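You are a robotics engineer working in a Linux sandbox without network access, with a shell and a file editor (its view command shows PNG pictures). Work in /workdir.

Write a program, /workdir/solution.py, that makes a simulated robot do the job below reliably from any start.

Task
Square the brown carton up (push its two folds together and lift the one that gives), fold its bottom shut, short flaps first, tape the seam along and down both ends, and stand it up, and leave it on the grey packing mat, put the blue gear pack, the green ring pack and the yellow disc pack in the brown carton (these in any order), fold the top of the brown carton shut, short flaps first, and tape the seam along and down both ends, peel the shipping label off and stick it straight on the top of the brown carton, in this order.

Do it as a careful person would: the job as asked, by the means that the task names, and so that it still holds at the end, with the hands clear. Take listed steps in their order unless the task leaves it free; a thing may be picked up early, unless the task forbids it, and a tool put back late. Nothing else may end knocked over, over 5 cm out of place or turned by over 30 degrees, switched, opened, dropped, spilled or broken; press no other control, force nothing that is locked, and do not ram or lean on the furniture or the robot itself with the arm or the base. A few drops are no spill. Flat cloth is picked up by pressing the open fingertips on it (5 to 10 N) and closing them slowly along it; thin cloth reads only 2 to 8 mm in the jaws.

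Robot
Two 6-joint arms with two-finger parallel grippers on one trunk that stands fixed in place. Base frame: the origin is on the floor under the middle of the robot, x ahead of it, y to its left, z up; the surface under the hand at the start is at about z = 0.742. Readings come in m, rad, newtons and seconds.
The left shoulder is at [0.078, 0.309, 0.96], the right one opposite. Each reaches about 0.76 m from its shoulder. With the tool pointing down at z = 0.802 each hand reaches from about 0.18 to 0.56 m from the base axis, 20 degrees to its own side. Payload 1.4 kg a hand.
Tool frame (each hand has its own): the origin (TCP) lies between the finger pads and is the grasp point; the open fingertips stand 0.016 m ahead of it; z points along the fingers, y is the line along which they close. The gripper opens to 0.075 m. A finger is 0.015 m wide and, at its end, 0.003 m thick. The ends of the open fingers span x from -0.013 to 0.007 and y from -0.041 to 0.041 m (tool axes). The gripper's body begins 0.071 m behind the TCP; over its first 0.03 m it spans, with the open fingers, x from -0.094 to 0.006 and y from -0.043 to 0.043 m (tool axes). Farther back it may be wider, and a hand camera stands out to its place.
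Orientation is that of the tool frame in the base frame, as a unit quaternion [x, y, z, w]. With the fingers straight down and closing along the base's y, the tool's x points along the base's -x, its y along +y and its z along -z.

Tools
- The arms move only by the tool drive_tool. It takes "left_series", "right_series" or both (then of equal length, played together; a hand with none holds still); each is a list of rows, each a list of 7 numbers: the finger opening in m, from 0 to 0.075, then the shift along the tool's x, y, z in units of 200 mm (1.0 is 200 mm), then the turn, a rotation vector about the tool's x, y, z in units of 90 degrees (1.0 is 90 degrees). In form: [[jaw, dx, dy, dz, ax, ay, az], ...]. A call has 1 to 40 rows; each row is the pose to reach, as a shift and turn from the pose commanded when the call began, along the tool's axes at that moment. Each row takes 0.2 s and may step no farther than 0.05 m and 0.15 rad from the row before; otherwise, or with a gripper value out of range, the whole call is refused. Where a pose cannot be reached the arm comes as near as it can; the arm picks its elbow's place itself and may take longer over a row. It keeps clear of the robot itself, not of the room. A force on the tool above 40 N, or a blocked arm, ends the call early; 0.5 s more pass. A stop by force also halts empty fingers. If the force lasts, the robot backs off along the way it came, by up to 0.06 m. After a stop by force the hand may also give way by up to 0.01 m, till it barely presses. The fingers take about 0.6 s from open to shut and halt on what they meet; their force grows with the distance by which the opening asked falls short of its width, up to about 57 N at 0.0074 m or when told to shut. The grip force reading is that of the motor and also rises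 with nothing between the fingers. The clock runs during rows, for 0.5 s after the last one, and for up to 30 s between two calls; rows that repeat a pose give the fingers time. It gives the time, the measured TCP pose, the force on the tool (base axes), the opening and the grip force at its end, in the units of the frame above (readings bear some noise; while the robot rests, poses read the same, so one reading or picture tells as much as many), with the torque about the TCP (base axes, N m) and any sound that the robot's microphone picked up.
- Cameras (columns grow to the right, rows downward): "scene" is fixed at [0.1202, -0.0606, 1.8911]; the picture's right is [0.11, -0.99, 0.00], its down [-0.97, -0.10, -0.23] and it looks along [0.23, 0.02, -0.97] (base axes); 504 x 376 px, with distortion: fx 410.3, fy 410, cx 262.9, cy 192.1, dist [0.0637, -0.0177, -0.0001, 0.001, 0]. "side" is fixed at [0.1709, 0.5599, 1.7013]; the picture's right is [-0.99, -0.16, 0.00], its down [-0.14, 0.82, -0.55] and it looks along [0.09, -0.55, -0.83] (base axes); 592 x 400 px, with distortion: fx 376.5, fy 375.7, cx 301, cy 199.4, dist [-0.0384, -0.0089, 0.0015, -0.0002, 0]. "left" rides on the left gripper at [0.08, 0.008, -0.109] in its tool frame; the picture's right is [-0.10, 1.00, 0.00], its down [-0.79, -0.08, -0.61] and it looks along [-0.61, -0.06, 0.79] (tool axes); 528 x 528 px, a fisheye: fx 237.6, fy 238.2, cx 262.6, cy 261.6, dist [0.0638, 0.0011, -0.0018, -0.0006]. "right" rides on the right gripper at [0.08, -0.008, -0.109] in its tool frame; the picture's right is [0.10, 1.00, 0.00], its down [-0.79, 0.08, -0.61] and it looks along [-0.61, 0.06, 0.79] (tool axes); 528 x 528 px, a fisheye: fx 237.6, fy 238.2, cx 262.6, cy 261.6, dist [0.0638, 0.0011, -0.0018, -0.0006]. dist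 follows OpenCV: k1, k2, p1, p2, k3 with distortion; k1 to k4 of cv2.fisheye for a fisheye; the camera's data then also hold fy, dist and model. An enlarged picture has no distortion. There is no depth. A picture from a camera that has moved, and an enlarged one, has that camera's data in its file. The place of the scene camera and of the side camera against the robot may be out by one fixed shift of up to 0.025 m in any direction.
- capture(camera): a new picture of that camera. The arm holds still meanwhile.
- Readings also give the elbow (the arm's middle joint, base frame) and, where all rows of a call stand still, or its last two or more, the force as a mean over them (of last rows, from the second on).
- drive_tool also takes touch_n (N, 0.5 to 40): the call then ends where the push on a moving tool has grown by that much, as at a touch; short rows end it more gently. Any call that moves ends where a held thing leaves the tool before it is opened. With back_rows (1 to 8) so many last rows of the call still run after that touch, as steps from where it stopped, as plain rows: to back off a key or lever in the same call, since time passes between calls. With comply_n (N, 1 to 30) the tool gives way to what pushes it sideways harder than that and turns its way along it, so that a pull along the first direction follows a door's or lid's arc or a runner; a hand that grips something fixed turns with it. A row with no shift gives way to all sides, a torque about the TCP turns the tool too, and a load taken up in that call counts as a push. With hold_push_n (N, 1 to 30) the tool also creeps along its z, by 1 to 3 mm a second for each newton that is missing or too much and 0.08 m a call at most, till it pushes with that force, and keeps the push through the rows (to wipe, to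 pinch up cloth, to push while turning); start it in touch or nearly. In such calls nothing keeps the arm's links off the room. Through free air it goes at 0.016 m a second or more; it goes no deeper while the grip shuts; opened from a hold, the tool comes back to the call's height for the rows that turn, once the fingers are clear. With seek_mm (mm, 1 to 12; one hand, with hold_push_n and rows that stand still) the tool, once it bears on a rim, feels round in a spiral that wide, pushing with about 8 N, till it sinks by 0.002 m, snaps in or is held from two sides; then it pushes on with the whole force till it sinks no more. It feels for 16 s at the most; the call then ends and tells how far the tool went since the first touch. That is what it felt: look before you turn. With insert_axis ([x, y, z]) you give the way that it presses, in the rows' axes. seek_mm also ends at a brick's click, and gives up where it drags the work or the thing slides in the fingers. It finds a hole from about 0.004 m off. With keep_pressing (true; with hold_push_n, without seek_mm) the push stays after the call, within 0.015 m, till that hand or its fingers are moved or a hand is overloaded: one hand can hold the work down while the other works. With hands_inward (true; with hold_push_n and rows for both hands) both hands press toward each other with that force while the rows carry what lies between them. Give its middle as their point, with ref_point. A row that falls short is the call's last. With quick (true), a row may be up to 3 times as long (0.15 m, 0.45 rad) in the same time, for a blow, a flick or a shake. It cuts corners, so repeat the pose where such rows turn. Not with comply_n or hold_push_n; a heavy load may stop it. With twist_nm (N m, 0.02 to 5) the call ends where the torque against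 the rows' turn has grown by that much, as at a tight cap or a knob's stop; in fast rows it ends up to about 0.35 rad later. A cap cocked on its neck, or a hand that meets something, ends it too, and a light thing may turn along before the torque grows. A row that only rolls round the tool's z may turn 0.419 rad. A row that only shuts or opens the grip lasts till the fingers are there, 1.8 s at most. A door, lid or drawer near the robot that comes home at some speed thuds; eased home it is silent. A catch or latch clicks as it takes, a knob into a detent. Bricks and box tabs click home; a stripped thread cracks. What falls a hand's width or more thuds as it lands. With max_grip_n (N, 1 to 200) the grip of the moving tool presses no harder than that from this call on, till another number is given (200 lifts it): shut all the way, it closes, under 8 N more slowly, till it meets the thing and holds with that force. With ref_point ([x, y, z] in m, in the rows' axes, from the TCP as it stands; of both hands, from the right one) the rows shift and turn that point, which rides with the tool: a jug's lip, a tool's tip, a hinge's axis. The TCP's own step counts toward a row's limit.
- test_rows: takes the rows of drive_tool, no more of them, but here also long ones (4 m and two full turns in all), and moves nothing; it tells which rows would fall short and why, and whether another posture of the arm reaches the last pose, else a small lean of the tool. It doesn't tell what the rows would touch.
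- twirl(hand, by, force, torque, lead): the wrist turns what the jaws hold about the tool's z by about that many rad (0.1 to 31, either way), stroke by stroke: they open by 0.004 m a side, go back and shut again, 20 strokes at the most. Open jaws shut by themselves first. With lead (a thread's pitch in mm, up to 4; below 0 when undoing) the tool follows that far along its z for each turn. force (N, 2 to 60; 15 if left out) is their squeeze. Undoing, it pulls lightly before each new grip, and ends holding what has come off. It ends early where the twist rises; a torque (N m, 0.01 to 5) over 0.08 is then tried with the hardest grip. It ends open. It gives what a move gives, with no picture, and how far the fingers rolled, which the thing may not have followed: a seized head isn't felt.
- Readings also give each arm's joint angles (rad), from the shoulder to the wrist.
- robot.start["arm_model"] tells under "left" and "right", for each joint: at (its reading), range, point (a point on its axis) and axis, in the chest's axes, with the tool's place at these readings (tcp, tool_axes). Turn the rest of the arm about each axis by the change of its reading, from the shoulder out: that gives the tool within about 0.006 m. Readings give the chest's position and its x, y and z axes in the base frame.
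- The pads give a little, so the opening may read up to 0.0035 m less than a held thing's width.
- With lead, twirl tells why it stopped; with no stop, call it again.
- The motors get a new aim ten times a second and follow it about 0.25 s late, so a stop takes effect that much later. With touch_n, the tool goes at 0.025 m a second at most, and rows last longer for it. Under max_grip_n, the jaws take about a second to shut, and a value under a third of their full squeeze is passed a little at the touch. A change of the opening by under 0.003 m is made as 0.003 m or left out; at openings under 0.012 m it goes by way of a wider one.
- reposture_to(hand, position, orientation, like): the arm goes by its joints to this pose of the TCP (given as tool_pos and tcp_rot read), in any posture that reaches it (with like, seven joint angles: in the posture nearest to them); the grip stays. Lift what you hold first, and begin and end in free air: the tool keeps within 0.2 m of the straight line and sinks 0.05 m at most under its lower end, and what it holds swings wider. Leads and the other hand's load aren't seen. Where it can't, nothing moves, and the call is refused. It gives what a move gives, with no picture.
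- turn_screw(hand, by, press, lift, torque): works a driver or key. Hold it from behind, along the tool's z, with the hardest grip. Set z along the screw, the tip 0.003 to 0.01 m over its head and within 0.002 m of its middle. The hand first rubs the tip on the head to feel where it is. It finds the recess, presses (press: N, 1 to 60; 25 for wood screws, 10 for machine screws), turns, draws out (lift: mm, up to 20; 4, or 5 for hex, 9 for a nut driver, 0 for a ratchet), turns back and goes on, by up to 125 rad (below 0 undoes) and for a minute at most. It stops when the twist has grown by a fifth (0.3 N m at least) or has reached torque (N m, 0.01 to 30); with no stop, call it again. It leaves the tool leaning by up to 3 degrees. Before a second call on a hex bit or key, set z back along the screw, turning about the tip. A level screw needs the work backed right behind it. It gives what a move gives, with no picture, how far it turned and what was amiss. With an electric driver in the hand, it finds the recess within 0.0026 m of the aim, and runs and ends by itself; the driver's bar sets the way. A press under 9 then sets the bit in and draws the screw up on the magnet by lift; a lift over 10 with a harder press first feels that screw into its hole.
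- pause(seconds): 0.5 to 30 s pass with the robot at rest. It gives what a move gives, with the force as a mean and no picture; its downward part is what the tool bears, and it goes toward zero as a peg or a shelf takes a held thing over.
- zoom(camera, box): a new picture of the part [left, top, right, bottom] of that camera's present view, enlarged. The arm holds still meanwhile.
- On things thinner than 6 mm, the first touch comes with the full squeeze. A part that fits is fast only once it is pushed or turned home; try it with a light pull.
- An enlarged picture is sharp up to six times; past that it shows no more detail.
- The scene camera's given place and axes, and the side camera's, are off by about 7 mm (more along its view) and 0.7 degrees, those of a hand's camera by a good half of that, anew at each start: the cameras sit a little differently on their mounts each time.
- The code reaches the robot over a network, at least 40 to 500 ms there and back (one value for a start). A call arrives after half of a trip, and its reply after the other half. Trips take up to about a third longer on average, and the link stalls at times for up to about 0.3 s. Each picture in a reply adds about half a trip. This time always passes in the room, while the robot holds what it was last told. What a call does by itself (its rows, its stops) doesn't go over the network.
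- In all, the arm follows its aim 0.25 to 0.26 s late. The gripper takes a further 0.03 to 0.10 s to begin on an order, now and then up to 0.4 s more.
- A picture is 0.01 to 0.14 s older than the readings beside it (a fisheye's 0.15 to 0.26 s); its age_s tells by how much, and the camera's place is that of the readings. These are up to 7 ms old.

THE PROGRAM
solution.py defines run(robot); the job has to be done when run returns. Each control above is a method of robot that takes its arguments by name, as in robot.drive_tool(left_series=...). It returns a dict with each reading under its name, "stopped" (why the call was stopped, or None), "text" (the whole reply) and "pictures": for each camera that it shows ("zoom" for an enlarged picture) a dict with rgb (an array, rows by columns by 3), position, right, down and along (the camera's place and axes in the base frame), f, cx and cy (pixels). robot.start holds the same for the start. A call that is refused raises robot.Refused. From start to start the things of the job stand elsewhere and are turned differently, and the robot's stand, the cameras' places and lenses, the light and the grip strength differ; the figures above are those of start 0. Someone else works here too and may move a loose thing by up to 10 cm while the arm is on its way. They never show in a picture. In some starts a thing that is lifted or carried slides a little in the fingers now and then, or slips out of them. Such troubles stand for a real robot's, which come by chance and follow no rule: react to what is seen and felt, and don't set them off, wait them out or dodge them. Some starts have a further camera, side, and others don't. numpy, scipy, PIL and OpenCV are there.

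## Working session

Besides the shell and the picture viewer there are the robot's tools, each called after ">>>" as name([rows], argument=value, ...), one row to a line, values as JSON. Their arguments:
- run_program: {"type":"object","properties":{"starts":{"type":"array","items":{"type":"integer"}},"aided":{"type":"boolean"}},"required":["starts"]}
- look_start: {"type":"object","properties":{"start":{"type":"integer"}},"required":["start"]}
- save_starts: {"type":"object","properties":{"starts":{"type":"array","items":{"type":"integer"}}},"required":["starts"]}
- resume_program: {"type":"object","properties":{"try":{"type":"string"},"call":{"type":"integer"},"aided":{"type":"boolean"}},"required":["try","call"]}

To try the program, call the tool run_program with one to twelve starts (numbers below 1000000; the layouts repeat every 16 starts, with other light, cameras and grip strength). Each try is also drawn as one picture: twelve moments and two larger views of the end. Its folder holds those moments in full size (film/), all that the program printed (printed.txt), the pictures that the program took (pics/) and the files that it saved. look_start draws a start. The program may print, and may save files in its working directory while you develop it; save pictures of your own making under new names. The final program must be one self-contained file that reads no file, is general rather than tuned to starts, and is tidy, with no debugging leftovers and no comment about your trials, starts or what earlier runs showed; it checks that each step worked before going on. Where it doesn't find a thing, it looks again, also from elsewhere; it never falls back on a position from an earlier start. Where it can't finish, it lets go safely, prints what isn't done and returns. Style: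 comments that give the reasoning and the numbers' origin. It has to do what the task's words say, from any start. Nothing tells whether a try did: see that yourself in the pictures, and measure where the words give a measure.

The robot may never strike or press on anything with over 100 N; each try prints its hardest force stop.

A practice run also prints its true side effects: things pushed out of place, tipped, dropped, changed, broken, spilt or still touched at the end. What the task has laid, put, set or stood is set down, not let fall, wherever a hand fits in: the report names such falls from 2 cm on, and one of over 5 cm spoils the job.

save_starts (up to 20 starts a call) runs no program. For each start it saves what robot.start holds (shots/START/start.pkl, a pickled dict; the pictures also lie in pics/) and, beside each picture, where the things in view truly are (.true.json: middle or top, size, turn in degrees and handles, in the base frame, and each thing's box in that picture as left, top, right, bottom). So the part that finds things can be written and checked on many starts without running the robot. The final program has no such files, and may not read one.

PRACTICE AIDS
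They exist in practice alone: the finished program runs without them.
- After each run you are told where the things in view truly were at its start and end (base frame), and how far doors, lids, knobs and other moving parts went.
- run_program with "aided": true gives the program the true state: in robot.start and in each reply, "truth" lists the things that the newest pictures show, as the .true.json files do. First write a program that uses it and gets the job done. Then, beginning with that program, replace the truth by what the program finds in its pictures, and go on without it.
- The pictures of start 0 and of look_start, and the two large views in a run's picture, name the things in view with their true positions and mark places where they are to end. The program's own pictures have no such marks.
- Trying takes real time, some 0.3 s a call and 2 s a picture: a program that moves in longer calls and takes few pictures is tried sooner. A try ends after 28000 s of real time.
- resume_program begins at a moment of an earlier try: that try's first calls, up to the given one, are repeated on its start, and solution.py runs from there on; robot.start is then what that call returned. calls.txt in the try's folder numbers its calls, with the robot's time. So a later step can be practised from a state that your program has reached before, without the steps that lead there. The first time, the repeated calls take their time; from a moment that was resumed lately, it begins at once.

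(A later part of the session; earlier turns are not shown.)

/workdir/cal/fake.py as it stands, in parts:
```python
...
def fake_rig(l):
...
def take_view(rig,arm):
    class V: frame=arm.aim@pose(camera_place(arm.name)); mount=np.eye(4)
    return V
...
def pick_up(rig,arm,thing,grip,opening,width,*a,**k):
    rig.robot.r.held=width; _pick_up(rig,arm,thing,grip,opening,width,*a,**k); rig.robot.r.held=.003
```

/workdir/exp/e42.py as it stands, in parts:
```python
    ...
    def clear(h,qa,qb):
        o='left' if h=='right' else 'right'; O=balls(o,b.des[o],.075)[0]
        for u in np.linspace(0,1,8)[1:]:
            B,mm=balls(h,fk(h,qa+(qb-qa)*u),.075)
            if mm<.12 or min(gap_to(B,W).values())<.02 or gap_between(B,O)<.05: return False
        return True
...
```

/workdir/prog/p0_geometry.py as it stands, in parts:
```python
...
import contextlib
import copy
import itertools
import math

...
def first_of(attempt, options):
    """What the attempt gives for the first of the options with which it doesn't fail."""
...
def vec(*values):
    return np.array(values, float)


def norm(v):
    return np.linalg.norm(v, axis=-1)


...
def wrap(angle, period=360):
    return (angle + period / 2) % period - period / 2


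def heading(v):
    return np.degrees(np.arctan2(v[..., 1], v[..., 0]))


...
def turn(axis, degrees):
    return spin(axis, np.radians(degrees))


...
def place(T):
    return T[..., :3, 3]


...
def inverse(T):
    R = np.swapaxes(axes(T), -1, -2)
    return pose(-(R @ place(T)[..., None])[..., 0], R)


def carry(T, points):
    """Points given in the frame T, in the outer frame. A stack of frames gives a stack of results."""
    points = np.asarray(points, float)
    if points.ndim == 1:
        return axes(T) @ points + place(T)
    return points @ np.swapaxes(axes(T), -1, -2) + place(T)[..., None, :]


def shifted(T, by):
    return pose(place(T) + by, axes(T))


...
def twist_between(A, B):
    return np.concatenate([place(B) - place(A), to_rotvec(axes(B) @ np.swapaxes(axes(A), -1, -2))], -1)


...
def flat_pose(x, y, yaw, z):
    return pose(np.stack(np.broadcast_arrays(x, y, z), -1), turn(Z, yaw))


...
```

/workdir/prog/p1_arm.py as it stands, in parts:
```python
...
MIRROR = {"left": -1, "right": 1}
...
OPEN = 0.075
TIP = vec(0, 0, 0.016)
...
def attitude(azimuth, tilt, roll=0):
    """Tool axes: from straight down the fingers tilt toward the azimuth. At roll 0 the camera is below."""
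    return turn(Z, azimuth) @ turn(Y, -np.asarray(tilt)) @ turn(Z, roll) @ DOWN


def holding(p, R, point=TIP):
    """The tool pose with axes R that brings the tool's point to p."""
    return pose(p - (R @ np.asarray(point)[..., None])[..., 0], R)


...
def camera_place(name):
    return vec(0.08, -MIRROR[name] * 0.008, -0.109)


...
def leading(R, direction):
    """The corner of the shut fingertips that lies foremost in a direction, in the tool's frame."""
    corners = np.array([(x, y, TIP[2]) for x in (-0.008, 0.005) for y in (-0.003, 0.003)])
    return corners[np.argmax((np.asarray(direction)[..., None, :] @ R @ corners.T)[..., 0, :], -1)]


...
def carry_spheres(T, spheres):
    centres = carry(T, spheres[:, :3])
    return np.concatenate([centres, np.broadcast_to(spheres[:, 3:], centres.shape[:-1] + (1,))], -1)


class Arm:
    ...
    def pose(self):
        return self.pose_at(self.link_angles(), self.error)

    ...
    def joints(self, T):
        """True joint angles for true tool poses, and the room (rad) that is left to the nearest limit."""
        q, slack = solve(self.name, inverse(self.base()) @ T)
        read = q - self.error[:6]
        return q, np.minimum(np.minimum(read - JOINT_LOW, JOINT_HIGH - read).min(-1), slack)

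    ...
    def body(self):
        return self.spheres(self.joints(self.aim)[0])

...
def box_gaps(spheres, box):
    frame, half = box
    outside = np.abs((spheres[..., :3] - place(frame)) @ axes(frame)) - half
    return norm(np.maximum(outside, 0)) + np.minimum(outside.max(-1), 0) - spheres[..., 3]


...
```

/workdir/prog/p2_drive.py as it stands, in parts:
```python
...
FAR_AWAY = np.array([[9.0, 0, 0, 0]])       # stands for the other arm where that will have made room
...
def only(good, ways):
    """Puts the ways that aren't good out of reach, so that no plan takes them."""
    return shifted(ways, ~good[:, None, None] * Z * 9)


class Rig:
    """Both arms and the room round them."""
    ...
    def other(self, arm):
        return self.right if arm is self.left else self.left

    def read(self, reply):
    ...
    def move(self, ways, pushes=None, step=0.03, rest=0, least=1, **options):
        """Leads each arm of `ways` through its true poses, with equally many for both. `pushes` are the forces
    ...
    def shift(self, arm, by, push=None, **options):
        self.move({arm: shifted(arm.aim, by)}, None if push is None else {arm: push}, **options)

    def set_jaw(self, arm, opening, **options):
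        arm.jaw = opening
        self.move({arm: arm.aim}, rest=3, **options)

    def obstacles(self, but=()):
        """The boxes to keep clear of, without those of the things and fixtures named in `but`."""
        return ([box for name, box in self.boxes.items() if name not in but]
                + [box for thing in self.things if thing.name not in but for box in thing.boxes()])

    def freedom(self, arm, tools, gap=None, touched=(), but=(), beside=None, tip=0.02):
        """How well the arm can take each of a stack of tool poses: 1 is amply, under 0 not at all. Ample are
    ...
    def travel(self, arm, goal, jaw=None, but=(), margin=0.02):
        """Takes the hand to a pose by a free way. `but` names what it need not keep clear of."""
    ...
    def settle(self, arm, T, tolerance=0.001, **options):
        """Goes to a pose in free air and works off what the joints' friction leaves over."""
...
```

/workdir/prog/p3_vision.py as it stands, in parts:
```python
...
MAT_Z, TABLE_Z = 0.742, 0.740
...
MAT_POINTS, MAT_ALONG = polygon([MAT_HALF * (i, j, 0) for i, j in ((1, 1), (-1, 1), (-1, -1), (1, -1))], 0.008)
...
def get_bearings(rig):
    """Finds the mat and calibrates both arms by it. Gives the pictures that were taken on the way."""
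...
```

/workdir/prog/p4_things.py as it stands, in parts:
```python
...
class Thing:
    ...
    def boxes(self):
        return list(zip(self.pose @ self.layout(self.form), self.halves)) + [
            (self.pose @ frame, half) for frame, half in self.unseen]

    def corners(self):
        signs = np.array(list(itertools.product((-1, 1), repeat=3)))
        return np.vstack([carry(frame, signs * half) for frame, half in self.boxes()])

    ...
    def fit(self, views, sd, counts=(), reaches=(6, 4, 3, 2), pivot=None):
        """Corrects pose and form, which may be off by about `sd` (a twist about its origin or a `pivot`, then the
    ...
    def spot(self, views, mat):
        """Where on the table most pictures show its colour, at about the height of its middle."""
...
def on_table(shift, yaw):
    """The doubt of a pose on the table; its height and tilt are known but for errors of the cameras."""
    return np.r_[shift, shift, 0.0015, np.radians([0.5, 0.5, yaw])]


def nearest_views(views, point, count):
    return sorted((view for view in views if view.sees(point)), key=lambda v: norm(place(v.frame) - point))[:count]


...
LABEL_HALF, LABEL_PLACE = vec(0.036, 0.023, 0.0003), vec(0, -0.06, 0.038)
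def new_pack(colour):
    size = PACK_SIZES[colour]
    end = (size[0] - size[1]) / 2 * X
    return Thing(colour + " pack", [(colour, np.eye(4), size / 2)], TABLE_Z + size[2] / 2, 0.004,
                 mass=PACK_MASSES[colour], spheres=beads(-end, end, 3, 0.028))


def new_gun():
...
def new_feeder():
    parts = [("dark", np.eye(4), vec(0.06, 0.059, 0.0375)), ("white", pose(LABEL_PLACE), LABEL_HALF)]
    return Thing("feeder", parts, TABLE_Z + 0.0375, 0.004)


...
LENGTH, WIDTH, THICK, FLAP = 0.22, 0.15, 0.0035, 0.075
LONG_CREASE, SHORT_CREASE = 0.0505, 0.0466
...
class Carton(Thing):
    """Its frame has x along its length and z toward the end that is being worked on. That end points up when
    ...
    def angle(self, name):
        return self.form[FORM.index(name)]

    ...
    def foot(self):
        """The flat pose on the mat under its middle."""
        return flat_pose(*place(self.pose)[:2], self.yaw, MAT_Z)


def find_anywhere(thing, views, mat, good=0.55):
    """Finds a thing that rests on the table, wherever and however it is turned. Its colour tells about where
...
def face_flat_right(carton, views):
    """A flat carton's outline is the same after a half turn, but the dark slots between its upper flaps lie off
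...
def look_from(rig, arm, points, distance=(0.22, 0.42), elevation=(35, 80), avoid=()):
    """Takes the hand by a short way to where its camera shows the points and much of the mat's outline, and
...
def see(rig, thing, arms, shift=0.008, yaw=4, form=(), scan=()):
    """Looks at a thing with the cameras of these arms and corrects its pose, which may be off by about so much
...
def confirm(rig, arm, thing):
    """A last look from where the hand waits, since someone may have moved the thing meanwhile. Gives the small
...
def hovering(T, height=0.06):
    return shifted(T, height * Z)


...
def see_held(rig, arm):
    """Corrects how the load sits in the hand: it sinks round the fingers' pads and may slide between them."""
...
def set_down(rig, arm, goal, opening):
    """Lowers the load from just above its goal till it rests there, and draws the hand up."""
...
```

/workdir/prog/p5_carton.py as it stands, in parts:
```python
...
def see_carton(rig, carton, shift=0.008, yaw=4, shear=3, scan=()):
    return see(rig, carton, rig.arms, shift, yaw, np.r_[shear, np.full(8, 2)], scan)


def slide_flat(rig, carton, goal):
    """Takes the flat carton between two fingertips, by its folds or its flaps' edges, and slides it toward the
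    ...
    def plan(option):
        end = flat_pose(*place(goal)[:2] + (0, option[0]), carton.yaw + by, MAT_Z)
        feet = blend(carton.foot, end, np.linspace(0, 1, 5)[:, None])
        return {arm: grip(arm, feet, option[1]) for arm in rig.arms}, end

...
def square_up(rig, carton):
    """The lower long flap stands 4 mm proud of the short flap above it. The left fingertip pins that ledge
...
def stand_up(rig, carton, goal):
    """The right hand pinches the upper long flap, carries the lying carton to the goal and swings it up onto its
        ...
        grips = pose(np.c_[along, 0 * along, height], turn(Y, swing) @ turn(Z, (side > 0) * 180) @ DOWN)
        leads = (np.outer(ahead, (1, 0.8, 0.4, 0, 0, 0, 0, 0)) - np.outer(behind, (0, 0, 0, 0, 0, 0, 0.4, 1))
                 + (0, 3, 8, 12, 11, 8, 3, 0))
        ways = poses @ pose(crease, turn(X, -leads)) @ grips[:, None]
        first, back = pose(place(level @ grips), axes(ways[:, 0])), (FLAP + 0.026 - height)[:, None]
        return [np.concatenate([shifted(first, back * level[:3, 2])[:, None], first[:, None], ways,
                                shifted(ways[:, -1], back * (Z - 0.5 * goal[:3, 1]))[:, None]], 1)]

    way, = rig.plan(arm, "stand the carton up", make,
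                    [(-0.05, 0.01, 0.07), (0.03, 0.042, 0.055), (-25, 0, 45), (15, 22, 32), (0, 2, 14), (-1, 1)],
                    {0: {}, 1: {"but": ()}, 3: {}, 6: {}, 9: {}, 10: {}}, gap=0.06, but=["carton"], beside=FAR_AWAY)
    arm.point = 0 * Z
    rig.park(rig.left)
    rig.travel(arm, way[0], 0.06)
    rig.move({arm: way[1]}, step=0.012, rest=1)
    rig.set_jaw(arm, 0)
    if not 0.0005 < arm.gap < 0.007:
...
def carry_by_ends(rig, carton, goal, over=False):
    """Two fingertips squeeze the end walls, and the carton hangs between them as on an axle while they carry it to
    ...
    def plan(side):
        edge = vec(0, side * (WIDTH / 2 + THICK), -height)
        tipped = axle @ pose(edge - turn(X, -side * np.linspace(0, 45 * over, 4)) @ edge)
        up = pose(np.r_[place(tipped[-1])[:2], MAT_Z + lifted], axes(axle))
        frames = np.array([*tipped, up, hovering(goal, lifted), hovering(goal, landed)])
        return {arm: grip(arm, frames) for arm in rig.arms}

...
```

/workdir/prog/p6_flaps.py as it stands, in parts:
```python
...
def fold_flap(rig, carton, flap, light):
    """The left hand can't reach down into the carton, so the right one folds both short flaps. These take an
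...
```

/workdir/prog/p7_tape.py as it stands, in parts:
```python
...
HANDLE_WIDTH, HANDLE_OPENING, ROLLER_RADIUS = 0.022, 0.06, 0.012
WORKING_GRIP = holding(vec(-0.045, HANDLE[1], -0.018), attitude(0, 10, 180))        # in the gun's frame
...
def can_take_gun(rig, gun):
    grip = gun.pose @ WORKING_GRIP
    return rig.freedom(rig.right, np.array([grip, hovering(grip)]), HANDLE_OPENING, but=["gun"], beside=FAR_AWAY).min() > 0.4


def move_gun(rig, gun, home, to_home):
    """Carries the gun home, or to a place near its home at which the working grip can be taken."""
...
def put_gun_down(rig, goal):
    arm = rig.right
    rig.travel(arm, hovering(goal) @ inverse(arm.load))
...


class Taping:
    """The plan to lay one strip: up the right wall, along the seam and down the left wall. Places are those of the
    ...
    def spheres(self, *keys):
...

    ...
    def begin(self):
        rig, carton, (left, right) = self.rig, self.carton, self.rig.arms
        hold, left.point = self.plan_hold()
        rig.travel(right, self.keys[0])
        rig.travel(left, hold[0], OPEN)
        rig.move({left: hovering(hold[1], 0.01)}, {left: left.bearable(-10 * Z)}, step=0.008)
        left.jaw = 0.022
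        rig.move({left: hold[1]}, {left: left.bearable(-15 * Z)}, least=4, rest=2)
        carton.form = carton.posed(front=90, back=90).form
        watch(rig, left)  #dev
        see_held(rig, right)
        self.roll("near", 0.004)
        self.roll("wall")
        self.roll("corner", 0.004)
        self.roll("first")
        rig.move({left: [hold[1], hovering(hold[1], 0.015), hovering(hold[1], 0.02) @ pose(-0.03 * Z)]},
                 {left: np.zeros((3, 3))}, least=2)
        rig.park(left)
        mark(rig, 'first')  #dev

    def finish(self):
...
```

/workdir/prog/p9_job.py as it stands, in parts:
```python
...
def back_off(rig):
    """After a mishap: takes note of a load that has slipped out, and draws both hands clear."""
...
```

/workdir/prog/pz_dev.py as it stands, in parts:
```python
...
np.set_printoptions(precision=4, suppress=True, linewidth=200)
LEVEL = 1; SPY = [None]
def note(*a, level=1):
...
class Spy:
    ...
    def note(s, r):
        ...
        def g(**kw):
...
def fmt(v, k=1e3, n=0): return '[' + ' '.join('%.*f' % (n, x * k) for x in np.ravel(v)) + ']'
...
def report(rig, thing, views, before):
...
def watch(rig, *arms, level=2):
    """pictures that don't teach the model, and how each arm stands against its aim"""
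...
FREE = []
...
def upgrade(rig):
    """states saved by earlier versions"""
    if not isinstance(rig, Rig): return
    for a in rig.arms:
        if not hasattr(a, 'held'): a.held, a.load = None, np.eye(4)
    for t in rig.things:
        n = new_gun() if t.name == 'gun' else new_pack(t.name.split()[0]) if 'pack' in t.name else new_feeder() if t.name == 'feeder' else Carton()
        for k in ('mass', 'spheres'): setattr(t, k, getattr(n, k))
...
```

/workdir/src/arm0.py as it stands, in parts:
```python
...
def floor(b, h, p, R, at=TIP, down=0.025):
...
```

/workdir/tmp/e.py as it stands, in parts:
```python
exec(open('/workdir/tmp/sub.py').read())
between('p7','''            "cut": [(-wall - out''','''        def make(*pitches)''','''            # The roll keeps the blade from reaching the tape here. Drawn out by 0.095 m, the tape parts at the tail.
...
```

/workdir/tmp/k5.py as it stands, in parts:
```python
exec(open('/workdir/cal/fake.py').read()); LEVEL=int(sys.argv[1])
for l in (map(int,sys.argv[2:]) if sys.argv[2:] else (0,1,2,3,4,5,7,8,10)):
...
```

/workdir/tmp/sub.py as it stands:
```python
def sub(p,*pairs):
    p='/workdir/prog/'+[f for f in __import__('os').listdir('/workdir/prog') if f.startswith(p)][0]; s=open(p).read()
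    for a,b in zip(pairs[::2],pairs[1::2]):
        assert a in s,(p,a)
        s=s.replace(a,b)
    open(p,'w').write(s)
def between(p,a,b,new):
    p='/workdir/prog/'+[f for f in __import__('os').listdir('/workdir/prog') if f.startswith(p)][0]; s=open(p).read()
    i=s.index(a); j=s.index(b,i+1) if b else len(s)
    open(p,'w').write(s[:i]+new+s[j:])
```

```bash
cd /workdir; cat > prog/p8_fill.py <<'EOF'


# ---------------------------------------------------------------------------------------------------------
# The packs. The hand fits into the carton only straight down, lengthwise and within 0.009 m of its middle, and
# the short top flaps need both ends free. So the first long pack is pushed aside, the second one takes its
# place, and the small one goes on top of that.
# ---------------------------------------------------------------------------------------------------------
FLOOR = 0.009               # over the mat: two layers of flaps and the tape
PACK_OPENING, PACK_SQUEEZE = 0.072, 35
OVER_FLAPS = MAT_Z + 0.235  # a height of the TCP at which a held pack clears the open flaps


def pack_grip(pack, tilt=0):
    """In the pack's frame: the fingers close across its width and reach 0.016 m down its sides."""
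    return holding(Z * (pack.halves[0, 2] - 0.016), attitude(0, tilt))


def alike(pack, share):
    """One of the poses in which the pack would lie just as it does, for a share from 0 to 1."""
    count = 2 if pack.halves[0, 0] > 1.2 * pack.halves[0, 1] else 4
    return pack.pose @ pose(0 * Z, turn(Z, np.floor(share * count) * 360 / count))


def over_flaps(T):
    return hovering(T, OVER_FLAPS - place(T)[..., 2:])


def inside(carton, pack):
    """Where the pack lies in the carton (along, across, up), or None if it isn't in there."""
    at = carry(inverse(carton.foot), place(pack.pose))
    return at if (np.abs(at) < (LENGTH / 2, WIDTH / 2, 2 * SHORT_CREASE)).all() else None


def take_pack(rig, arm, pack, like, grip):
    pack.pose = like
    pick_up(rig, arm, pack, like @ grip, PACK_OPENING, 2 * pack.halves[0, 1], PACK_SQUEEZE)


def upright_grips(rig, pack, poses):
    """How well the right hand could take the pack from straight above at each of these poses."""
    grips = poses @ pack_grip(pack)
    return np.minimum(*(rig.freedom(rig.right, T, PACK_OPENING, but=[pack.name], beside=FAR_AWAY)
                        for T in (grips, hovering(grips))))


def bring_pack(rig, pack):
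    """A leaning hand reaches farther. It brings the pack to a free place where the right one can take it upright."""
    def make(share, tilt, x, y, yaw):
        likes, goals, grips = alike(pack, share), flat_pose(x, y, yaw, pack.rest_z), pack_grip(pack, tilt)
        way = np.stack([likes @ grips, goals @ grips], 1)
        good = (np.maximum(*(upright_grips(rig, pack, goals @ flat_pose(0, 0, half, 0)) for half in (0, 180))) > 0.8) & (
            np.min([box_gaps(carry_spheres(goals, pack.spheres), box).min(1)
                    for box in rig.obstacles([pack.name, "table"])], 0) > 0.02)
        return only(good, np.concatenate([way, hovering(way)], 1)), likes, goals, grips

    near = max(0.33, rig.mat[0, 3] - 0.18)      # the table ends 0.23 m before the mat's middle
    ranges = [(0, 1), (-35, 10, 55), (near - 0.01, near + 0.02, near + 0.12), (-0.1, 0.12), (-180, 180)]
    arm, (_, like, goal, grip) = first_of(lambda arm: (arm, rig.plan(
        arm, f"bring the {pack.name}", make, ranges, dict.fromkeys(range(4), {}), gap=PACK_OPENING, but=[pack.name],
        beside=FAR_AWAY)), rig.arms)
    rig.park(rig.other(arm))
    take_pack(rig, arm, pack, like, grip)
    rig.travel(arm, hovering(goal, 0.04) @ inverse(arm.load))
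    set_down(rig, arm, goal, PACK_OPENING)


def lower_pack(rig, carton, across, floor):
    """Sets the held pack down in the carton, as far toward `across` as the hand fits."""
    arm, pack = rig.right, rig.right.held
    opening = 2 * pack.halves[0, 1] + 0.007
    rig.travel(arm, over_flaps(plan_lowering(rig, carton, across, floor, opening)))
    see_held(rig, arm)
    confirm(rig, arm, carton)
    put = plan_lowering(rig, carton, across, floor, opening)
    arm.point = TIP
    rig.settle(arm, over_flaps(put), 0.002)
    rig.settle(arm, hovering(put, 0.1), 0.002, step=0.015)
    set_down(rig, arm, put @ arm.load, opening)
    rig.move({arm: over_flaps(put)}, step=0.02)


def plan_lowering(rig, carton, across, floor, opening):
    arm, pack = rig.right, rig.right.held
    # A pack that has sunk or tipped in the fingers touches down with its lowest corner.
    below = carry(arm.load, pack.halves[0] * list(itertools.product((-1, 1), repeat=3)))[:, 2].max()

    def make(way_round, a, b):
        puts = carton.foot @ pose(np.c_[a, b, 0 * a + floor + below], attitude(180 * (way_round > 0), 0))
        return [np.stack([puts, hovering(puts, 0.07), over_flaps(puts)], 1)]

    packs = [thing for thing in rig.things if thing.name.endswith("pack")]
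    return rig.plan(arm, f"put the {pack.name} in", make, [(-1, 1), (-0.012, 0, 0.012), across + vec(-0.008, 0, 0.008)],
                    dict.fromkeys(range(3), {}), gap=opening, but=["carton"] + [thing.name for thing in packs],
                    touched=carton.boxes(), beside=FAR_AWAY)[0][0]


def look_inside(rig, carton, packs):
    """Looks from straight above, past the open flaps, and corrects the poses of the carton and of the packs."""
    arm = rig.right

    def make(azimuth, tilt, roll, height):
        return [holding(carry(carton.foot, np.outer(height, Z)), attitude(azimuth, tilt, roll), camera_place(arm.name))[:, None]]

    tools, = rig.plan(arm, "look into the carton", make, [(-180, 180), (0, 0, 10), (-1, 1), (0.32, 0.35, 0.4)], {0: {}})
    rig.travel(arm, tools[0])
    view, before = take_view(rig, arm), carton.pose
    carton.fit([view], np.r_[on_table(0.01, 4), np.full(9, 2)], reaches=(14, 10, 7, 5, 3))
    report(rig, carton, [view], (before, 0))  #dev
    for pack in packs:
        pack.pose = carton.pose @ inverse(before) @ pack.pose
        old = pack.pose  #dev
        pack.fit([view], np.r_[0.015, 0.015, 0.002, np.radians([2, 2, 10])], (400, 150, 150))
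        report(rig, pack, [view], (old, 0))  #dev


def push_aside(rig, carton, pack, side):
    """The shut fingertips go down beside the pack and push it to a long wall."""
    arm, (along, across, up) = rig.right, inside(carton, pack)
    behind, last = side * across - pack.halves[0, 1], WIDTH / 2 - 2 * pack.halves[0, 1]
    # 0.012 m above their end, where they meet the pack's edge, the fingers are 0.009 m thick on either side.
    track = np.array([(np.clip(along, -0.006, 0.006), side * b, up + pack.halves[0, 2] + z) for b, z in (
        (behind - 0.016, 0.01), (behind - 0.016, -0.012), (behind - 0.009, -0.012), (last - 0.009, -0.012), (last - 0.018, 0.01))])

    def make(way_round, first, second):
        leans = side * (np.outer(first, (1, 1, 1, 0, 0)) + np.outer(second, (0, 0, 0, 1, 1)))
        way = carton.foot @ holding(track, turn(X, leans) @ attitude(180 * (way_round > 0), 0)[:, None])
        return [np.concatenate([over_flaps(way[:, :1]), way, over_flaps(way[:, -1:])], 1)]

    way, = rig.plan(arm, f"push the {pack.name} aside", make, [(-1, 1), (-20, -5, 5), (-5, 0, 15)],
                    dict.fromkeys((0, 1, 2, 4, 6), {}), gap=0, but=[pack.name], beside=FAR_AWAY)
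    arm.point = TIP
    rig.travel(arm, way[0], 0)
    rig.settle(arm, way[1], 0.002, step=0.015)
    rig.move({arm: way[2:4]}, step=0.005)
    rig.move({arm: way[4]}, {arm: 0.5 * 9.81 * pack.mass * side * carton.pose[:3, 1]}, step=0.004, rest=3)
    watch(rig, arm)  #dev
    rig.move({arm: way[5:]}, {arm: np.zeros((2, 3))}, step=0.02, least=3)
    pack.pose = shifted(pack.pose, side * (last - behind) * carton.pose[:3, 1])


# ---------------------------------------------------------------------------------------------------------
# The label. The leaflet shows it square to the seam, between the seam and a long edge.
# ---------------------------------------------------------------------------------------------------------
class Labelling:
    """The plan to pinch the label where it sticks out of the feeder, peel it off and lay it on the carton. It clings
    to the lower finger, so the other hand's fingertip holds it down while that finger draws back."""

    def __init__(self, rig, arm, feeder, carton):
        self.rig, self.arm, self.helper, self.feeder, self.carton = rig, arm, rig.other(arm), feeder, carton
        label = feeder.pose @ pose(LABEL_PLACE)

        def make(azimuth, tilt, side, across):
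            grips = holding(-0.012 * Y, attitude(90 + azimuth, tilt, 90 * np.sign(side)))
            peel = label @ grips
            spots = carton.pose @ flat_pose(0, np.sign(across) * 0.036, MIRROR[arm.name] * 90, LONG_CREASE + THICK / 2)
            lay = spots @ holding(vec(0, -0.007, 0.003), attitude(90 + azimuth, 55, 90 * np.sign(side)))
            return np.stack([peel @ pose(-0.04 * Z), peel, shifted(peel, 0.03 * Z - 0.01 * label[:3, 1]),
                             shifted(peel, 0.08 * Z - 0.03 * label[:3, 1]), hovering(lay, 0.04), lay], 1), spots

        self.way, self.spot = rig.plan(arm, "peel the label", make, [(-20, 0, 20), (45, 60, 80), (-1, 1), (-1, 1)],
                                       {0: {}, 1: {"touched": feeder.boxes()[:1], "but": ["feeder"]}, 3: {}, 4: {},
                                        5: {"gap": 0, "touched": carton.boxes(), "but": ["carton"], "tip": 0.05}},
                                       gap=0.02, beside=FAR_AWAY)

    def peel(self):
        rig, arm = self.rig, self.arm
        arm.point = TIP
        rig.park(self.helper)
        rig.travel(arm, self.way[0], 0.02)
        way = confirm(rig, arm, self.feeder) @ self.way[:4]
        rig.settle(arm, way[1], step=0.01)
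        rig.set_jaw(arm, 0, max_grip_n=200)
        note('   label gap', arm.gap)  #dev
        rig.move({arm: way[2]}, step=0.005)
        rig.move({arm: way[3]}, step=0.01)

    def plan_presses(self, spots, beside):
        def make(azimuth, tilt, roll):
            R = attitude(azimuth, tilt, roll)
            way = holding(carry(self.spot, spots), R[:, None], leading(R, -Z)[:, None])
            return np.concatenate([hovering(way[:, :1], 0.02), way], 1), leading(R, -Z)

        return self.rig.plan(self.helper, "press the label", make, [(-180, 180), (0, 25, 45), (-180, 180)],
                             dict.fromkeys((0, 1, len(spots)), {}), gap=0, but=["carton"], touched=self.carton.boxes(),
                             beside=beside)

    def stick(self):
        rig, arm, helper = self.rig, self.arm, self.helper
        rig.travel(arm, self.way[4])
        moved = confirm(rig, arm, self.carton)
        lay, self.spot = moved @ self.way[5], moved @ self.spot
        press, helper.point = self.plan_presses([0.014 * Y], arm.spheres(arm.joints(lay)[0], 0.012))
        rig.settle(arm, hovering(lay, 0.012), step=0.01)
        rig.move({arm: hovering(lay, 0.004)}, step=0.003, rest=1)
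        rig.move({arm: lay}, {arm: -2 * Z}, step=0.003, rest=2)
        rig.travel(helper, press[0], 0)
        rig.move({helper: press[1]}, step=0.005)
        rig.move({helper: press[1]}, {helper: -8 * Z}, least=3, rest=1)
        watch(rig, arm, helper)  #dev
        rig.move({arm: hovering(lay, 0.002)}, {arm: 0 * Z}, rest=1)
        rig.set_jaw(arm, 0.012)
        rig.shift(arm, 0.003 * Z - 0.036 * self.spot[:3, 1], step=0.003, rest=1)
        rig.shift(arm, 0.03 * Z - 0.03 * self.spot[:3, 1], step=0.01)
        rig.move({helper: press[0]}, {helper: 0 * Z}, least=2)
        rig.park(arm)

    def smooth(self):
        """Dabs the label down, from its middle to its corners."""
        rig, helper = self.rig, self.helper
        spots = [(x, y, 0) for x in (0, -0.026, 0.026) for y in (-0.013, 0.013)]
        presses, helper.point = self.plan_presses(spots, self.arm.body())
        rig.travel(helper, presses[0], 0)
        for T in presses[1:]:
            rig.move({helper: [hovering(T, 0.012), T, T, T, hovering(T, 0.012)]},
                     {helper: np.outer((0, 0, -8, -8, 0), Z)}, step=0.008, least=2)
EOF
cat > /workdir/tmp/job.py <<'EOF'


class Job:
    """Each step looks, and tells that its goal is reached or else acts once."""

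    def __init__(self, robot):
        self.rig = Rig(robot)
        self.carton, self.gun, self.feeder = Carton(), new_gun(), new_feeder()
        self.packs = [new_pack(colour) for colour in ("green", "blue", "yellow")]
        self.views, self.gun_home, self.gun_stand = [], None, None
        self.doubt = None       # about the carton, since it was last seen
        self.count = 0          # of the steps that are done

    def steps(self):
        """What is to be done, how, and in how many rounds at most."""
        def closing(end):
            return [(f"fold the {flap} {end} flap", functools.partial(self.fold, flap), 6)
                    for flap in ("left", "right", "front", "back")] + [(f"tape the {end}", self.tape, 8)]

        return [("find the things", self.survey, 4), ("slide the flat carton into reach", self.slide, 9),
                ("square the carton up", self.square, 8), ("stand it on its top", self.stand, 5), *closing("bottom"),
                ("lay the gun aside", functools.partial(self.leave_gun, False), 4), ("stand the carton up", self.turn_over, 5),
                *((f"put the {pack.name} in", functools.partial(self.stow, pack), 10) for pack in self.packs),
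                *closing("top"), ("put the gun back", functools.partial(self.leave_gun, True), 8),
                ("stick the label on", self.label, 4), ("draw the hands clear", self.park, 2)]

    def look(self):
        if self.doubt is not None:
            see_carton(self.rig, self.carton, **self.doubt)
        self.doubt = None

    def goal(self, posture):
        """Where the carton is to be: on the mat, where both hands reach it and the leaflet and the gun leave room."""
        x, y, _ = place(self.rig.mat)
        y = np.clip(-0.12, y + 0.06, y + 0.09)
        if posture == "flat":
            return flat_pose(np.clip(0.49, x - 0.06, x + 0.05), y, -96, MAT_Z) @ pose(X * WIDTH / 2)
        return flat_pose(max(0.42, x - 0.14) if posture == "bottom up" else np.clip(0.42, x - 0.075, x + 0.075), y, -85, MAT_Z)

    def off(self, goal, shift, yaw):
        return (np.abs(place(goal) - place(self.carton.foot))[:2] > shift).any() or abs(
            wrap(self.carton.yaw - heading(goal[:3, 0]))) > yaw

    def survey(self):
        rig, things = self.rig, [self.carton, self.gun, self.feeder, *self.packs]
        if not self.views:
            self.views = get_bearings(rig)
        missing = [thing for thing in things if thing.share < 0.45 and find_anywhere(thing, self.views, rig.mat) < 0.45]
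        note('   found', *(t.name + ' %.2f' % t.share for t in things))  #dev
        if missing:
            for arm in rig.arms:
                around = carry(rig.mat, MAT_POINTS[::4] - 0.25 * MIRROR[arm.name] * Y)
                self.views.append(look_from(rig, arm, around, (0.3, 0.55), avoid=self.views))
            return False
        face_flat_right(self.carton, nearest_views(self.views, place(self.carton.pose), 6))
        report(rig, self.carton, [], (self.carton.pose, 0))  #dev
        rig.things, self.views, self.gun_home = things, [], self.gun.pose
        del rig.boxes["unseen"]
        return True

    def slide(self):
        self.look()
        if not self.off(self.goal("flat"), (0.015, 0.035), 7):
            return True
        self.doubt = dict(shift=0.02, yaw=8, shear=0.5)
        slide_flat(self.rig, self.carton, self.goal("flat"))

    def square(self):
        self.look()
        if 75 < self.carton.angle("shear") < 105:
            return True
        self.doubt = dict(shear=10)
        square_up(self.rig, self.carton)

    def stand(self):
        self.look()
        if self.carton.standing:
            return True
        self.doubt = dict(shift=0.015)
        stand_up(self.rig, self.carton, self.goal("bottom up"))

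    def empty(self):
        return all(inside(self.carton, pack) is None for pack in self.packs)

    def in_place(self):
        """Carries an empty carton back if the work has shifted it."""
        self.look()
        goal = self.goal("upright" if self.carton.form[5] > 45 else "bottom up")
        if self.empty() and not self.rig.right.held and self.off(goal, 0.03, 12):
            self.doubt = dict(shift=0.015)
            carry_by_ends(self.rig, self.carton, goal)
        return self.doubt is None

    def fold(self, flap):
        self.look()
        if self.carton.angle(flap) > (42 if flap in ("front", "back") else 85 if self.empty() else 72):
            return True
        if self.in_place():
            self.doubt = dict(shift=0.015, yaw=6, scan=[flap])
            fold_flap(self.rig, self.carton, flap, self.empty())

    def tape(self):
        rig, gun = self.rig, self.gun
        if not self.in_place():
            return False
        if not rig.right.held:
            rig.park(rig.left)
            see(rig, gun, [rig.right], 0.015, 8)
            if not can_take_gun(rig, gun):
                return move_gun(rig, gun, self.gun_home, False)
            self.gun_stand = gun.pose if self.gun_stand is None else self.gun_stand
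            pick_up(rig, rig.right, gun, gun.pose @ WORKING_GRIP, HANDLE_OPENING, HANDLE_WIDTH)
        self.doubt = dict(shift=0.015, yaw=6)
        taping = Taping(rig, self.carton)
        taping.begin()
        taping.finish()
        return True

    def leave_gun(self, at_home):
        rig, gun = self.rig, self.gun
        if rig.right.held:
            put_gun_down(rig, self.gun_stand)
        if at_home:
            see(rig, gun, [rig.right], 0.015, 8)
            miss = twist_between(gun.pose, self.gun_home)
            if norm(miss[:2]) > 0.02 or abs(miss[5]) > math.radians(12):
                return move_gun(rig, gun, self.gun_home, True)
        return True

    def turn_over(self):
        self.look()
        if self.carton.form[5] > 45:
            return True
        self.doubt = dict(shift=0.015, yaw=6)
        carry_by_ends(self.rig, self.carton, self.goal("upright"), over=True)

    def stow(self, pack):
        rig, carton, (first, second, _) = self.rig, self.carton, self.packs
        if not self.in_place():
            return False
        at = inside(carton, pack)
        if at is not None:
            if pack is not first or abs(at[1]) > WIDTH / 2 - pack.halves[0, 1] - 0.007:
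                return True
            push_aside(rig, carton, pack, np.sign(at[1]))
        else:
            if not rig.right.held:
                see(rig, pack, [rig.left if pack.pose[1, 3] > 0.05 else rig.right], 0.015, 8)
                likes = alike(pack, np.arange(4) / 4)
                free = upright_grips(rig, pack, likes)
                if free.max() < 0.4:
                    return bring_pack(rig, pack)
                rig.park(rig.left)
                take_pack(rig, rig.right, pack, likes[free.argmax()], pack_grip(pack))
            across = 0.008 if pack is first else -0.008 * np.sign(inside(carton, first)[1])
            top = FLOOR if pack in (first, second) else inside(carton, second)[2] + second.halves[0, 2]
            lower_pack(rig, carton, across, top)
        look_inside(rig, carton, [pack])

    def label(self):
        rig = self.rig
        self.look()
        see(rig, self.feeder, [rig.left])
        labelling = first_of(lambda arm: Labelling(rig, arm, self.feeder, self.carton), rig.arms)
        labelling.peel()
        mark(self, 'peeled')  #dev
        labelling.stick()
        labelling.smooth()
        return True

    def park(self):
        for arm in self.rig.arms:
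            self.rig.park(arm, OPEN)
        return True

    def achieve(self, what, step, rounds):
        for _ in range(rounds):
            try:
                if step():
                    return True
            except Mishap as mishap:
                print(f"Trouble with the step '{what}': {mishap}.")
                back_off(self.rig)
        return False

    def work(self):
        for what, step, rounds in self.steps()[self.count:]:
            if not self.achieve(what, step, rounds):
                print("Not done:", "; ".join(what for what, _, _ in self.steps()[self.count:]))
                return
            self.count += 1
            mark(self, what)  #dev
            if self.count == STOP[0]: return  #dev
        print("The job is done.")


def run(robot):
    Job(robot).work()
EOF
cat tmp/job.py >> prog/p9_job.py
python3 - <<'EOF'
exec(open('/workdir/tmp/sub.py').read())
sub('p0','import copy\n','import copy\nimport functools\n')
sub('pz','LEVEL = 1; SPY = [None]','LEVEL = 1; SPY = [None]; STOP = [99]',
 '''    if not isinstance(rig, Rig): return
''','''    if not isinstance(rig, Rig): return
''')
sub('p7',"        mark(rig, 'first')  #dev\n","")
EOF
cat lib2.py | head -20; head -20 cal/replay.py
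cat > tmp/k6.py <<'EOF'
# whole job from a given step on the fake: k6.py LEVEL first last layouts
exec(open('/workdir/cal/fake.py').read()); LEVEL=int(sys.argv[1]); first,last=int(sys.argv[2]),int(sys.argv[3])
def mark(job,name): 
    if LEVEL>=0: o.append('%d:'%job.count+fmt([f for f,n in FREE],1,2)); FREE.clear()
for l in (map(int,sys.argv[4:]) if sys.argv[4:] else range(16)):
    t0=time.time(); FREE.clear(); o=[]; rig=fake_rig(l); job=Job(rig.robot); job.rig=rig; job.carton,job.gun,job.feeder,b,g,y=rig.things; job.packs=[g,b,y]; job.gun_home=job.gun.pose; c=job.carton
    def put(g): c.lay(*place(g)[:2],heading(g[:3,0]),True)
    if first>=4: c.form[0]=87; put(job.goal('bottom up'))
    if first>=8: c.form[1:5]=53,102,53,102
    if first>=9: c.form[1:5]=90,102,90,102
    if first>=11: c.form[5:]=c.form[1:5]; c.form[1:5]=0; put(job.goal('upright'))
    if first>=14:
        for p,at in zip(job.packs,((0,.048,.027),(0,-.008,.027),(0,-.008,.056))): p.pose=c.foot@pose(at)
    if first>=18: c.form[1:5]=53,90,53,90
    if first>=19: c.form[1:5]=90
    job.count=first; STOP[0]=last+1; job.work()
    print(l,fmt(place(c.pose)),*o,'%.0fs'%(time.time()-t0),flush=True)
EOF
timeout 550 python3 tmp/k6.py 1 11 13 0 2 4 5
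```

```text
import glob as _g, os as _o
_o.environ['OMP_NUM_THREADS']='1'; _o.environ['OPENBLAS_NUM_THREADS']='1'
for _f in sorted(_g.glob('/workdir/prog/p[0-9z]_*.py')): exec(compile(open(_f).read(),_f,'exec'))
MATS=[(.385,-.25),(.435,-.3),(.385,-.3),(.485,-.2),(.585,-.25),(.535,-.35),(.385,-.25),(.585,-.3),(.385,-.2),(.435,-.25),(.485,-.15),(.435,-.25),(.485,-.25),(.485,-.2),(.385,-.3),(.385,-.25)]
exec(open('/workdir/lib2.py').read())
import sys,time
class Fake:
    class Refused(Exception): pass
    def __init__(s): s.start=dict(left_tool_pos=[.27,.45,.97],right_tool_pos=[.22,-.52,.97],**{h+k:v for h in('left','right') for k,v in(('_tcp_rot',[0,1,0,0]),('_finger_gap',.075),('_ft_force',[0,0,0]))}); s.r0=dict(s.start)
    def set(s,e):
        h=e['h']; s.r=dict(s.r0,pictures={h:e['pic']}); s.r[h+'_tool_pos']=place(e['T']); s.r[h+'_tcp_rot']=Rotation.from_matrix(axes(e['T'])).as_quat(); s.r[h+'_finger_gap']=e['gap']
    def capture(s,camera): return s.r
def overlay(v,pts=(),sc=.6):
    o=np.ascontiguousarray(v.lens['rgb'][...,::-1]).copy(); o[v.shown==0]=o[v.shown==0]//2+np.uint8([60,0,60])
    for P,c in pts:
        for p in v.project(P): cv2.circle(o,(int(round(p[0])),int(round(p[1]))),1,c,-1)
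    return cv2.resize(o,None,fx=sc,fy=sc,interpolation=cv2.INTER_AREA)
def sheet(ims,cols,f='/workdir/tmp/a.png'):
    ims=ims+[0*ims[0]]*(-len(ims)%cols); cv2.imwrite(f,np.vstack([np.hstack(ims[i:i+cols]) for i in range(0,len(ims),cols)]))
def load_run(f):
    d=pickle.load(open(f,'rb')); vs=[unpack_view(v) for v in d['views']]
    W=d['mat']@pose(-vec(*d['truth']['grey packing mat']['top']))   # truth -> model world
    return vs,d['truth'],W,d['mat']
RUNS=sorted(glob.glob('/workdir/runs/06[01]_start*/views.pkl'))
   plan l bring the green pack -426.71 [1 -35 0 69 112] 2:reach
   plan r bring the green pack -427.14 [1 -35 0 -34 21] 2:reach
Trouble with the step 'put the green pack in': the right hand has no room to bring the green pack.
   plan l bring the green pack -426.71 [1 -35 0 110 135] 2:reach
   plan r bring the green pack -427.14 [1 -35 0 -100 -157] 2:reach
Trouble with the step 'put the green pack in': the right hand has no room to bring the green pack.
   plan l bring the green pack -426.71 [1 -35 0 5 98] 2:reach 3:reach
   plan r bring the green pack -427.14 [0 -35 0 117 -106] 2:reach
Trouble with the step 'put the green pack in': the right hand has no room to bring the green pack.
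   plan l bring the green pack -426.71 [1 -35 0 -22 107] 2:reach
   plan r bring the green pack -427.14 [0 -35 0 -71 180] 2:reach
Trouble with the step 'put the green pack in': the right hand has no room to bring the green pack.
   plan l bring the green pack -426.71 [1 -35 0 85 180] 2:reach 3:reach
   plan r bring the green pack -427.14 [0 -35 0 120 -152] 2:reach
Trouble with the step 'put the green pack in': the right hand has no room to bring the green pack.
   plan l bring the green pack -426.71 [1 -35 0 -64 159] 2:reach 3:reach
   plan r bring the green pack -427.14 [70 -35 0 -37 -179] 2:reach
Trouble with the step 'put the green pack in': the right hand has no room to bring the green pack.
   plan l bring the green pack -426.71 [1 -35 0 111 -180] 2:reach
   plan r bring the green pack -427.14 [296 -35 0 -77 160] 2:reach
Trouble with the step 'put the green pack in': the right hand has no room to bring the green pack.
   plan l bring the green pack -426.71 [1 -35 0 101 174] 2:reach
   plan r bring the green pack -427.14 [164 -35 0 -56 5] 2:reach
Trouble with the step 'put the green pack in': the right hand has no room to bring the green pack.
   plan l bring the green pack -426.71 [1 -35 0 44 141] 2:reach
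   plan r bring the green pack -427.14 [0 -35 0 -16 57] 2:reach
Trouble with the step 'put the green pack in': the right hand has no room to bring the green pack.
   plan l bring the green pack -426.71 [1 -35 0 -11 167] 2:reach 3:reach
   plan r bring the green pack -427.14 [212 -35 0 5 -121] 2:reach
Trouble with the step 'put the green pack in': the right hand has no room to bring the green pack.
Not done: put the green pack in; put the blue pack in; put the yellow pack in; fold the left top flap; fold the right top flap; fold the front top flap; fold the back top flap; tape the top; put the gun back; stick the label on; draw the hands clear
0 [420 -160 794] 19s
Trouble with the step 'put the green pack in': the right camera finds no place to look from.
   plan r put the green pack in -0.24 [-115 0 13] 0:T11#89=-13 1:T6#24=-4
Trouble with the step 'put the green pack in': the right hand has no room to put the green pack in.
   plan r put the green pack in -0.24 [-1 0 13] 0:T11#89=-13 1:T6#25=-4
Trouble with the step 'put the green pack in': the right hand has no room to put the green pack in.
   plan r put the green pack in -0.24 [-1 0 13] 0:T11#89=-13 1:T6#25=-4
Trouble with the step 'put the green pack in': the right hand has no room to put the green pack in.
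   plan r put the green pack in -0.24 [-1 -0 13] 0:T11#89=-13 1:T6#26=-4
Trouble with the step 'put the green pack in': the right hand has no room to put the green pack in.
   plan r put the green pack in -0.24 [-1 0 13] 0:T11#89=-13 1:T6#26=-4
Trouble with the step 'put the green pack in': the right hand has no room to put the green pack in.
   plan r put the green pack in -0.24 [-1 0 13] 0:T11#89=-13 1:T6#23=-4
Trouble with the step 'put the green pack in': the right hand has no room to put the green pack in.
   plan r put the green pack in -0.24 [-0 0 13] 0:T11#89=-13 1:T6#26=-4
Trouble with the step 'put the green pack in': the right hand has no room to put the green pack in.
   plan r put the green pack in -0.24 [-123 0 13] 0:T11#89=-13 1:T6#27=-4
Trouble with the step 'put the green pack in': the right hand has no room to put the green pack in.
Not done: put the green pack in; put the blue pack in; put the yellow pack in; fold the left top flap; fold the right top flap; fold the front top flap; fold the back top flap; tape the top; put the gun back; stick the label on; draw the hands clear
2 [420 -210 794] 11s
   plan l bring the green pack -0.55 [1 5 0 41 -31] 1:carton3#55=-8 2:reach 3:carton7#55=-8
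   plan r bring the green pack 0.20 [222 -35 0 33 154] 0:carton3#14=2 2:carton7#14=2
   plan r put the green pack in -0.97 [-0 8 0] 2:j4+
Trouble with the step 'put the green pack in': the right hand has no room to put the green pack in.
   plan r put the green pack in -0.97 [-1 8 0] 2:j4+
Trouble with the step 'put the green pack in': the right hand has no room to put the green pack in.
   plan r put the green pack in -0.97 [-1 8 0] 2:j4+
Trouble with the step 'put the green pack in': the right hand has no room to put the green pack in.
   plan r put the green pack in -0.97 [-1 8 0] 2:j4+
Trouble with the step 'put the green pack in': the right hand has no room to put the green pack in.
   plan r put the green pack in -0.97 [-0 8 0] 2:j4+
Trouble with the step 'put the green pack in': the right hand has no room to put the green pack in.
   plan r put the green pack in -0.97 [-1 8 0] 2:j4+
Trouble with the step 'put the green pack in': the right hand has no room to put the green pack in.
   plan r put the green pack in -0.97 [-1 8 0] 2:j4+
Trouble with the step 'put the green pack in': the right hand has no room to put the green pack in.
   plan r put the green pack in -0.97 [-1 8 0] 2:j4+
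Trouble with the step 'put the green pack in': the right hand has no room to put the green pack in.
   plan r put the green pack in -0.97 [-1 8 0] 2:j4+
Trouble with the step 'put the green pack in': the right hand has no room to put the green pack in.
Not done: put the green pack in; put the blue pack in; put the yellow pack in; fold the left top flap; fold the right top flap; fold the front top flap; fold the back top flap; tape the top; put the gun back; stick the label on; draw the hands clear
4 [510 -160 794] 8s
   plan r put the green pack in -0.24 [-1 -1 13] 0:T11#89=-14 1:T6#26=-4
Trouble with the step 'put the green pack in': the right hand has no room to put the green pack in.
   plan r put the green pack in -0.24 [-1 -1 13] 0:T11#89=-14 1:T6#23=-4
Trouble with the step 'put the green pack in': the right hand has no room to put the green pack in.
   plan r put the green pack in -0.24 [-1 -0 13] 0:T11#89=-13 1:T6#24=-4
Trouble with the step 'put the green pack in': the right hand has no room to put the green pack in.
   plan r put the green pack in -0.24 [-0 -1 13] 0:T11#89=-14 1:T6#24=-4
Trouble with the step 'put the green pack in': the right hand has no room to put the green pack in.
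   plan r put the green pack in -0.24 [-1 -0 13] 0:T11#89=-14 1:T6#23=-4
Trouble with the step 'put the green pack in': the right hand has no room to put the green pack in.
   plan r put the green pack in -0.24 [-0 -0 13] 0:T11#89=-14 1:T6#23=-4
Trouble with the step 'put the green pack in': the right hand has no room to put the green pack in.
   plan r put the green pack in -0.24 [-83 -1 13] 0:T11#89=-14 1:T6#26=-4
Trouble with the step 'put the green pack in': the right hand has no room to put the green pack in.
   plan r put the green pack in -0.24 [-0 -0 13] 0:T11#89=-14 1:T6#23=-4
Trouble with the step 'put the green pack in': the right hand has no room to put the green pack in.
   plan r put the green pack in -0.24 [-1 -1 13] 0:T11#89=-14 1:T6#24=-4
Trouble with the step 'put the green pack in': the right hand has no room to put the green pack in.
   plan r put the green pack in -0.24 [-1 -0 13] 0:T11#89=-13 1:T6#23=-4
Trouble with the step 'put the green pack in': the right hand has no room to put the green pack in.
Not done: put the green pack in; put the blue pack in; put the yellow pack in; fold the left top flap; fold the right top flap; fold the front top flap; fold the back top flap; tape the top; put the gun back; stick the label on; draw the hands clear
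5 [460 -260 794] 13s
```

```bash
cd /workdir; cat > tmp/d1.py <<'EOF'
exec(open('/workdir/cal/fake.py').read()); LEVEL=0
for l in (0,4,10):
    rig=fake_rig(l); job=Job(rig.robot); job.rig=rig; job.carton,job.gun,job.feeder,b,g,y=rig.things; c=job.carton; c.form[:]=87,0,0,0,0,90,102,90,102
    G=job.goal('upright'); c.lay(*place(G)[:2],-85,True)
    print(l,fmt(place(c.pose)),[fmt(place(t.pose)[:2]) for t in rig.things[2:]])
    for x in np.arange(.28,.5,.04):
        o=[]
        for yy in np.arange(-.06,.16,.03):
            P=flat_pose(x,yy,np.arange(0,360,15),g.rest_z); f=upright_grips(rig,g,P); o.append('%5.2f'%f.max())
        print('%.2f'%x,*o)
    R=rig.right
    for bb in (0,.004,.008):
        T=c.foot@pose(vec(0,bb,.04),attitude(np.array([0,180]),0))
        print(bb,R.joints(T)[1],rig.freedom(R,T,.055,touched=c.boxes(),but=['carton'],beside=FAR_AWAY),rig.freedom(R,hovering(T,.07),.055,touched=c.boxes(),but=['carton'],beside=FAR_AWAY),R.joints(over_flaps(T))[1])
EOF
python3 tmp/d1.py
```

```text
0 [420 -160 794] ['[556 97]', '[348 47]', '[223 98]', '[422 76]']
0.28 -0.34  0.50  0.42  1.00  1.00  1.00  1.00  1.00
0.32 -0.31 -0.41  0.33 -0.32  0.13  1.00  1.00  0.69
0.36 -0.24 -0.40 -0.06 -0.66 -0.23 -0.45 -0.30  0.07
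0.40 -0.17 -0.32 -0.06 -0.57 -0.43  0.15  0.01 -0.67
0.44 -0.63 -0.24 -0.11 -0.15  0.20 -0.49 -0.93 -1.65
0.48 -0.37 -0.03 -0.30 -0.43 -0.26 -1.00 -1.93 -2.66
0 [0.3171 0.7903] [-0.2716 -0.2462] [0.2035 0.2035] [0.1464 0.0958]
0.004 [0.3189 0.7806] [-0.2725 -0.2708] [0.217  0.1901] [0.1393 0.0867]
0.008 [0.3206 0.7708] [-0.2615 -0.2725] [0.0896 0.0896] [0.1318 0.0771]
4 [510 -160 794] ['[745 85]', '[452 230]', '[476 1]', '[484 89]']
0.28  1.00  1.00  1.00  1.00  1.00  1.00  1.00  1.00
0.32  1.00  1.00  1.00  1.00  1.00  1.00  1.00  0.69
0.36  0.16  1.00  1.00  1.00  1.00  1.00  1.00  0.07
0.40 -0.15  0.04  0.95  1.00  1.00  0.95  0.01 -0.67
0.44 -0.31 -0.23 -0.06  0.37  0.06 -0.05 -0.93 -1.65
0.48 -0.48 -0.03 -0.30 -0.43 -0.26 -1.00 -1.93 -2.66
0 [0.3667 0.4951] [-0.2723 -0.2628] [0.2035 0.2035] [-0.2068 -0.3023]
0.004 [0.3677 0.4573] [-0.2725 -0.2725] [0.217  0.1901] [-0.3161 -0.2988]
0.008 [0.3687 0.4194] [-0.2581 -0.2711] [0.0896 0.0896] [-0.3123 -0.2953]
10 [420 -90 794] ['[713 71]', '[482 146]', '[344 148]', '[433 242]']
0.28 -0.35 -0.13 -0.21  0.54  1.00  1.00  1.00  1.00
0.32 -0.70 -0.51 -0.05 -0.32  0.50  1.00  1.00  0.69
0.36 -0.24 -0.65 -0.57 -0.13 -0.23  0.32  1.00  0.07
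0.40 -0.17 -0.32 -0.06 -0.44 -0.35  0.17  0.01 -0.67
0.44 -0.54 -0.24 -0.38 -0.15 -0.54 -0.49 -0.93 -1.65
0.48 -0.65 -0.03 -0.30 -0.43 -0.26 -1.00 -1.93 -2.66
0 [0.147  0.6873] [-0.257  -0.1831] [0.2035 0.2035] [ 0.0978 -0.0211]
0.004 [0.1504 0.6765] [-0.2725 -0.2404] [0.217  0.1901] [ 0.0886 -0.0367]
0.008 [0.1536 0.6655] [-0.2723 -0.2693] [0.0896 0.0896] [ 0.0789 -0.0536]
```

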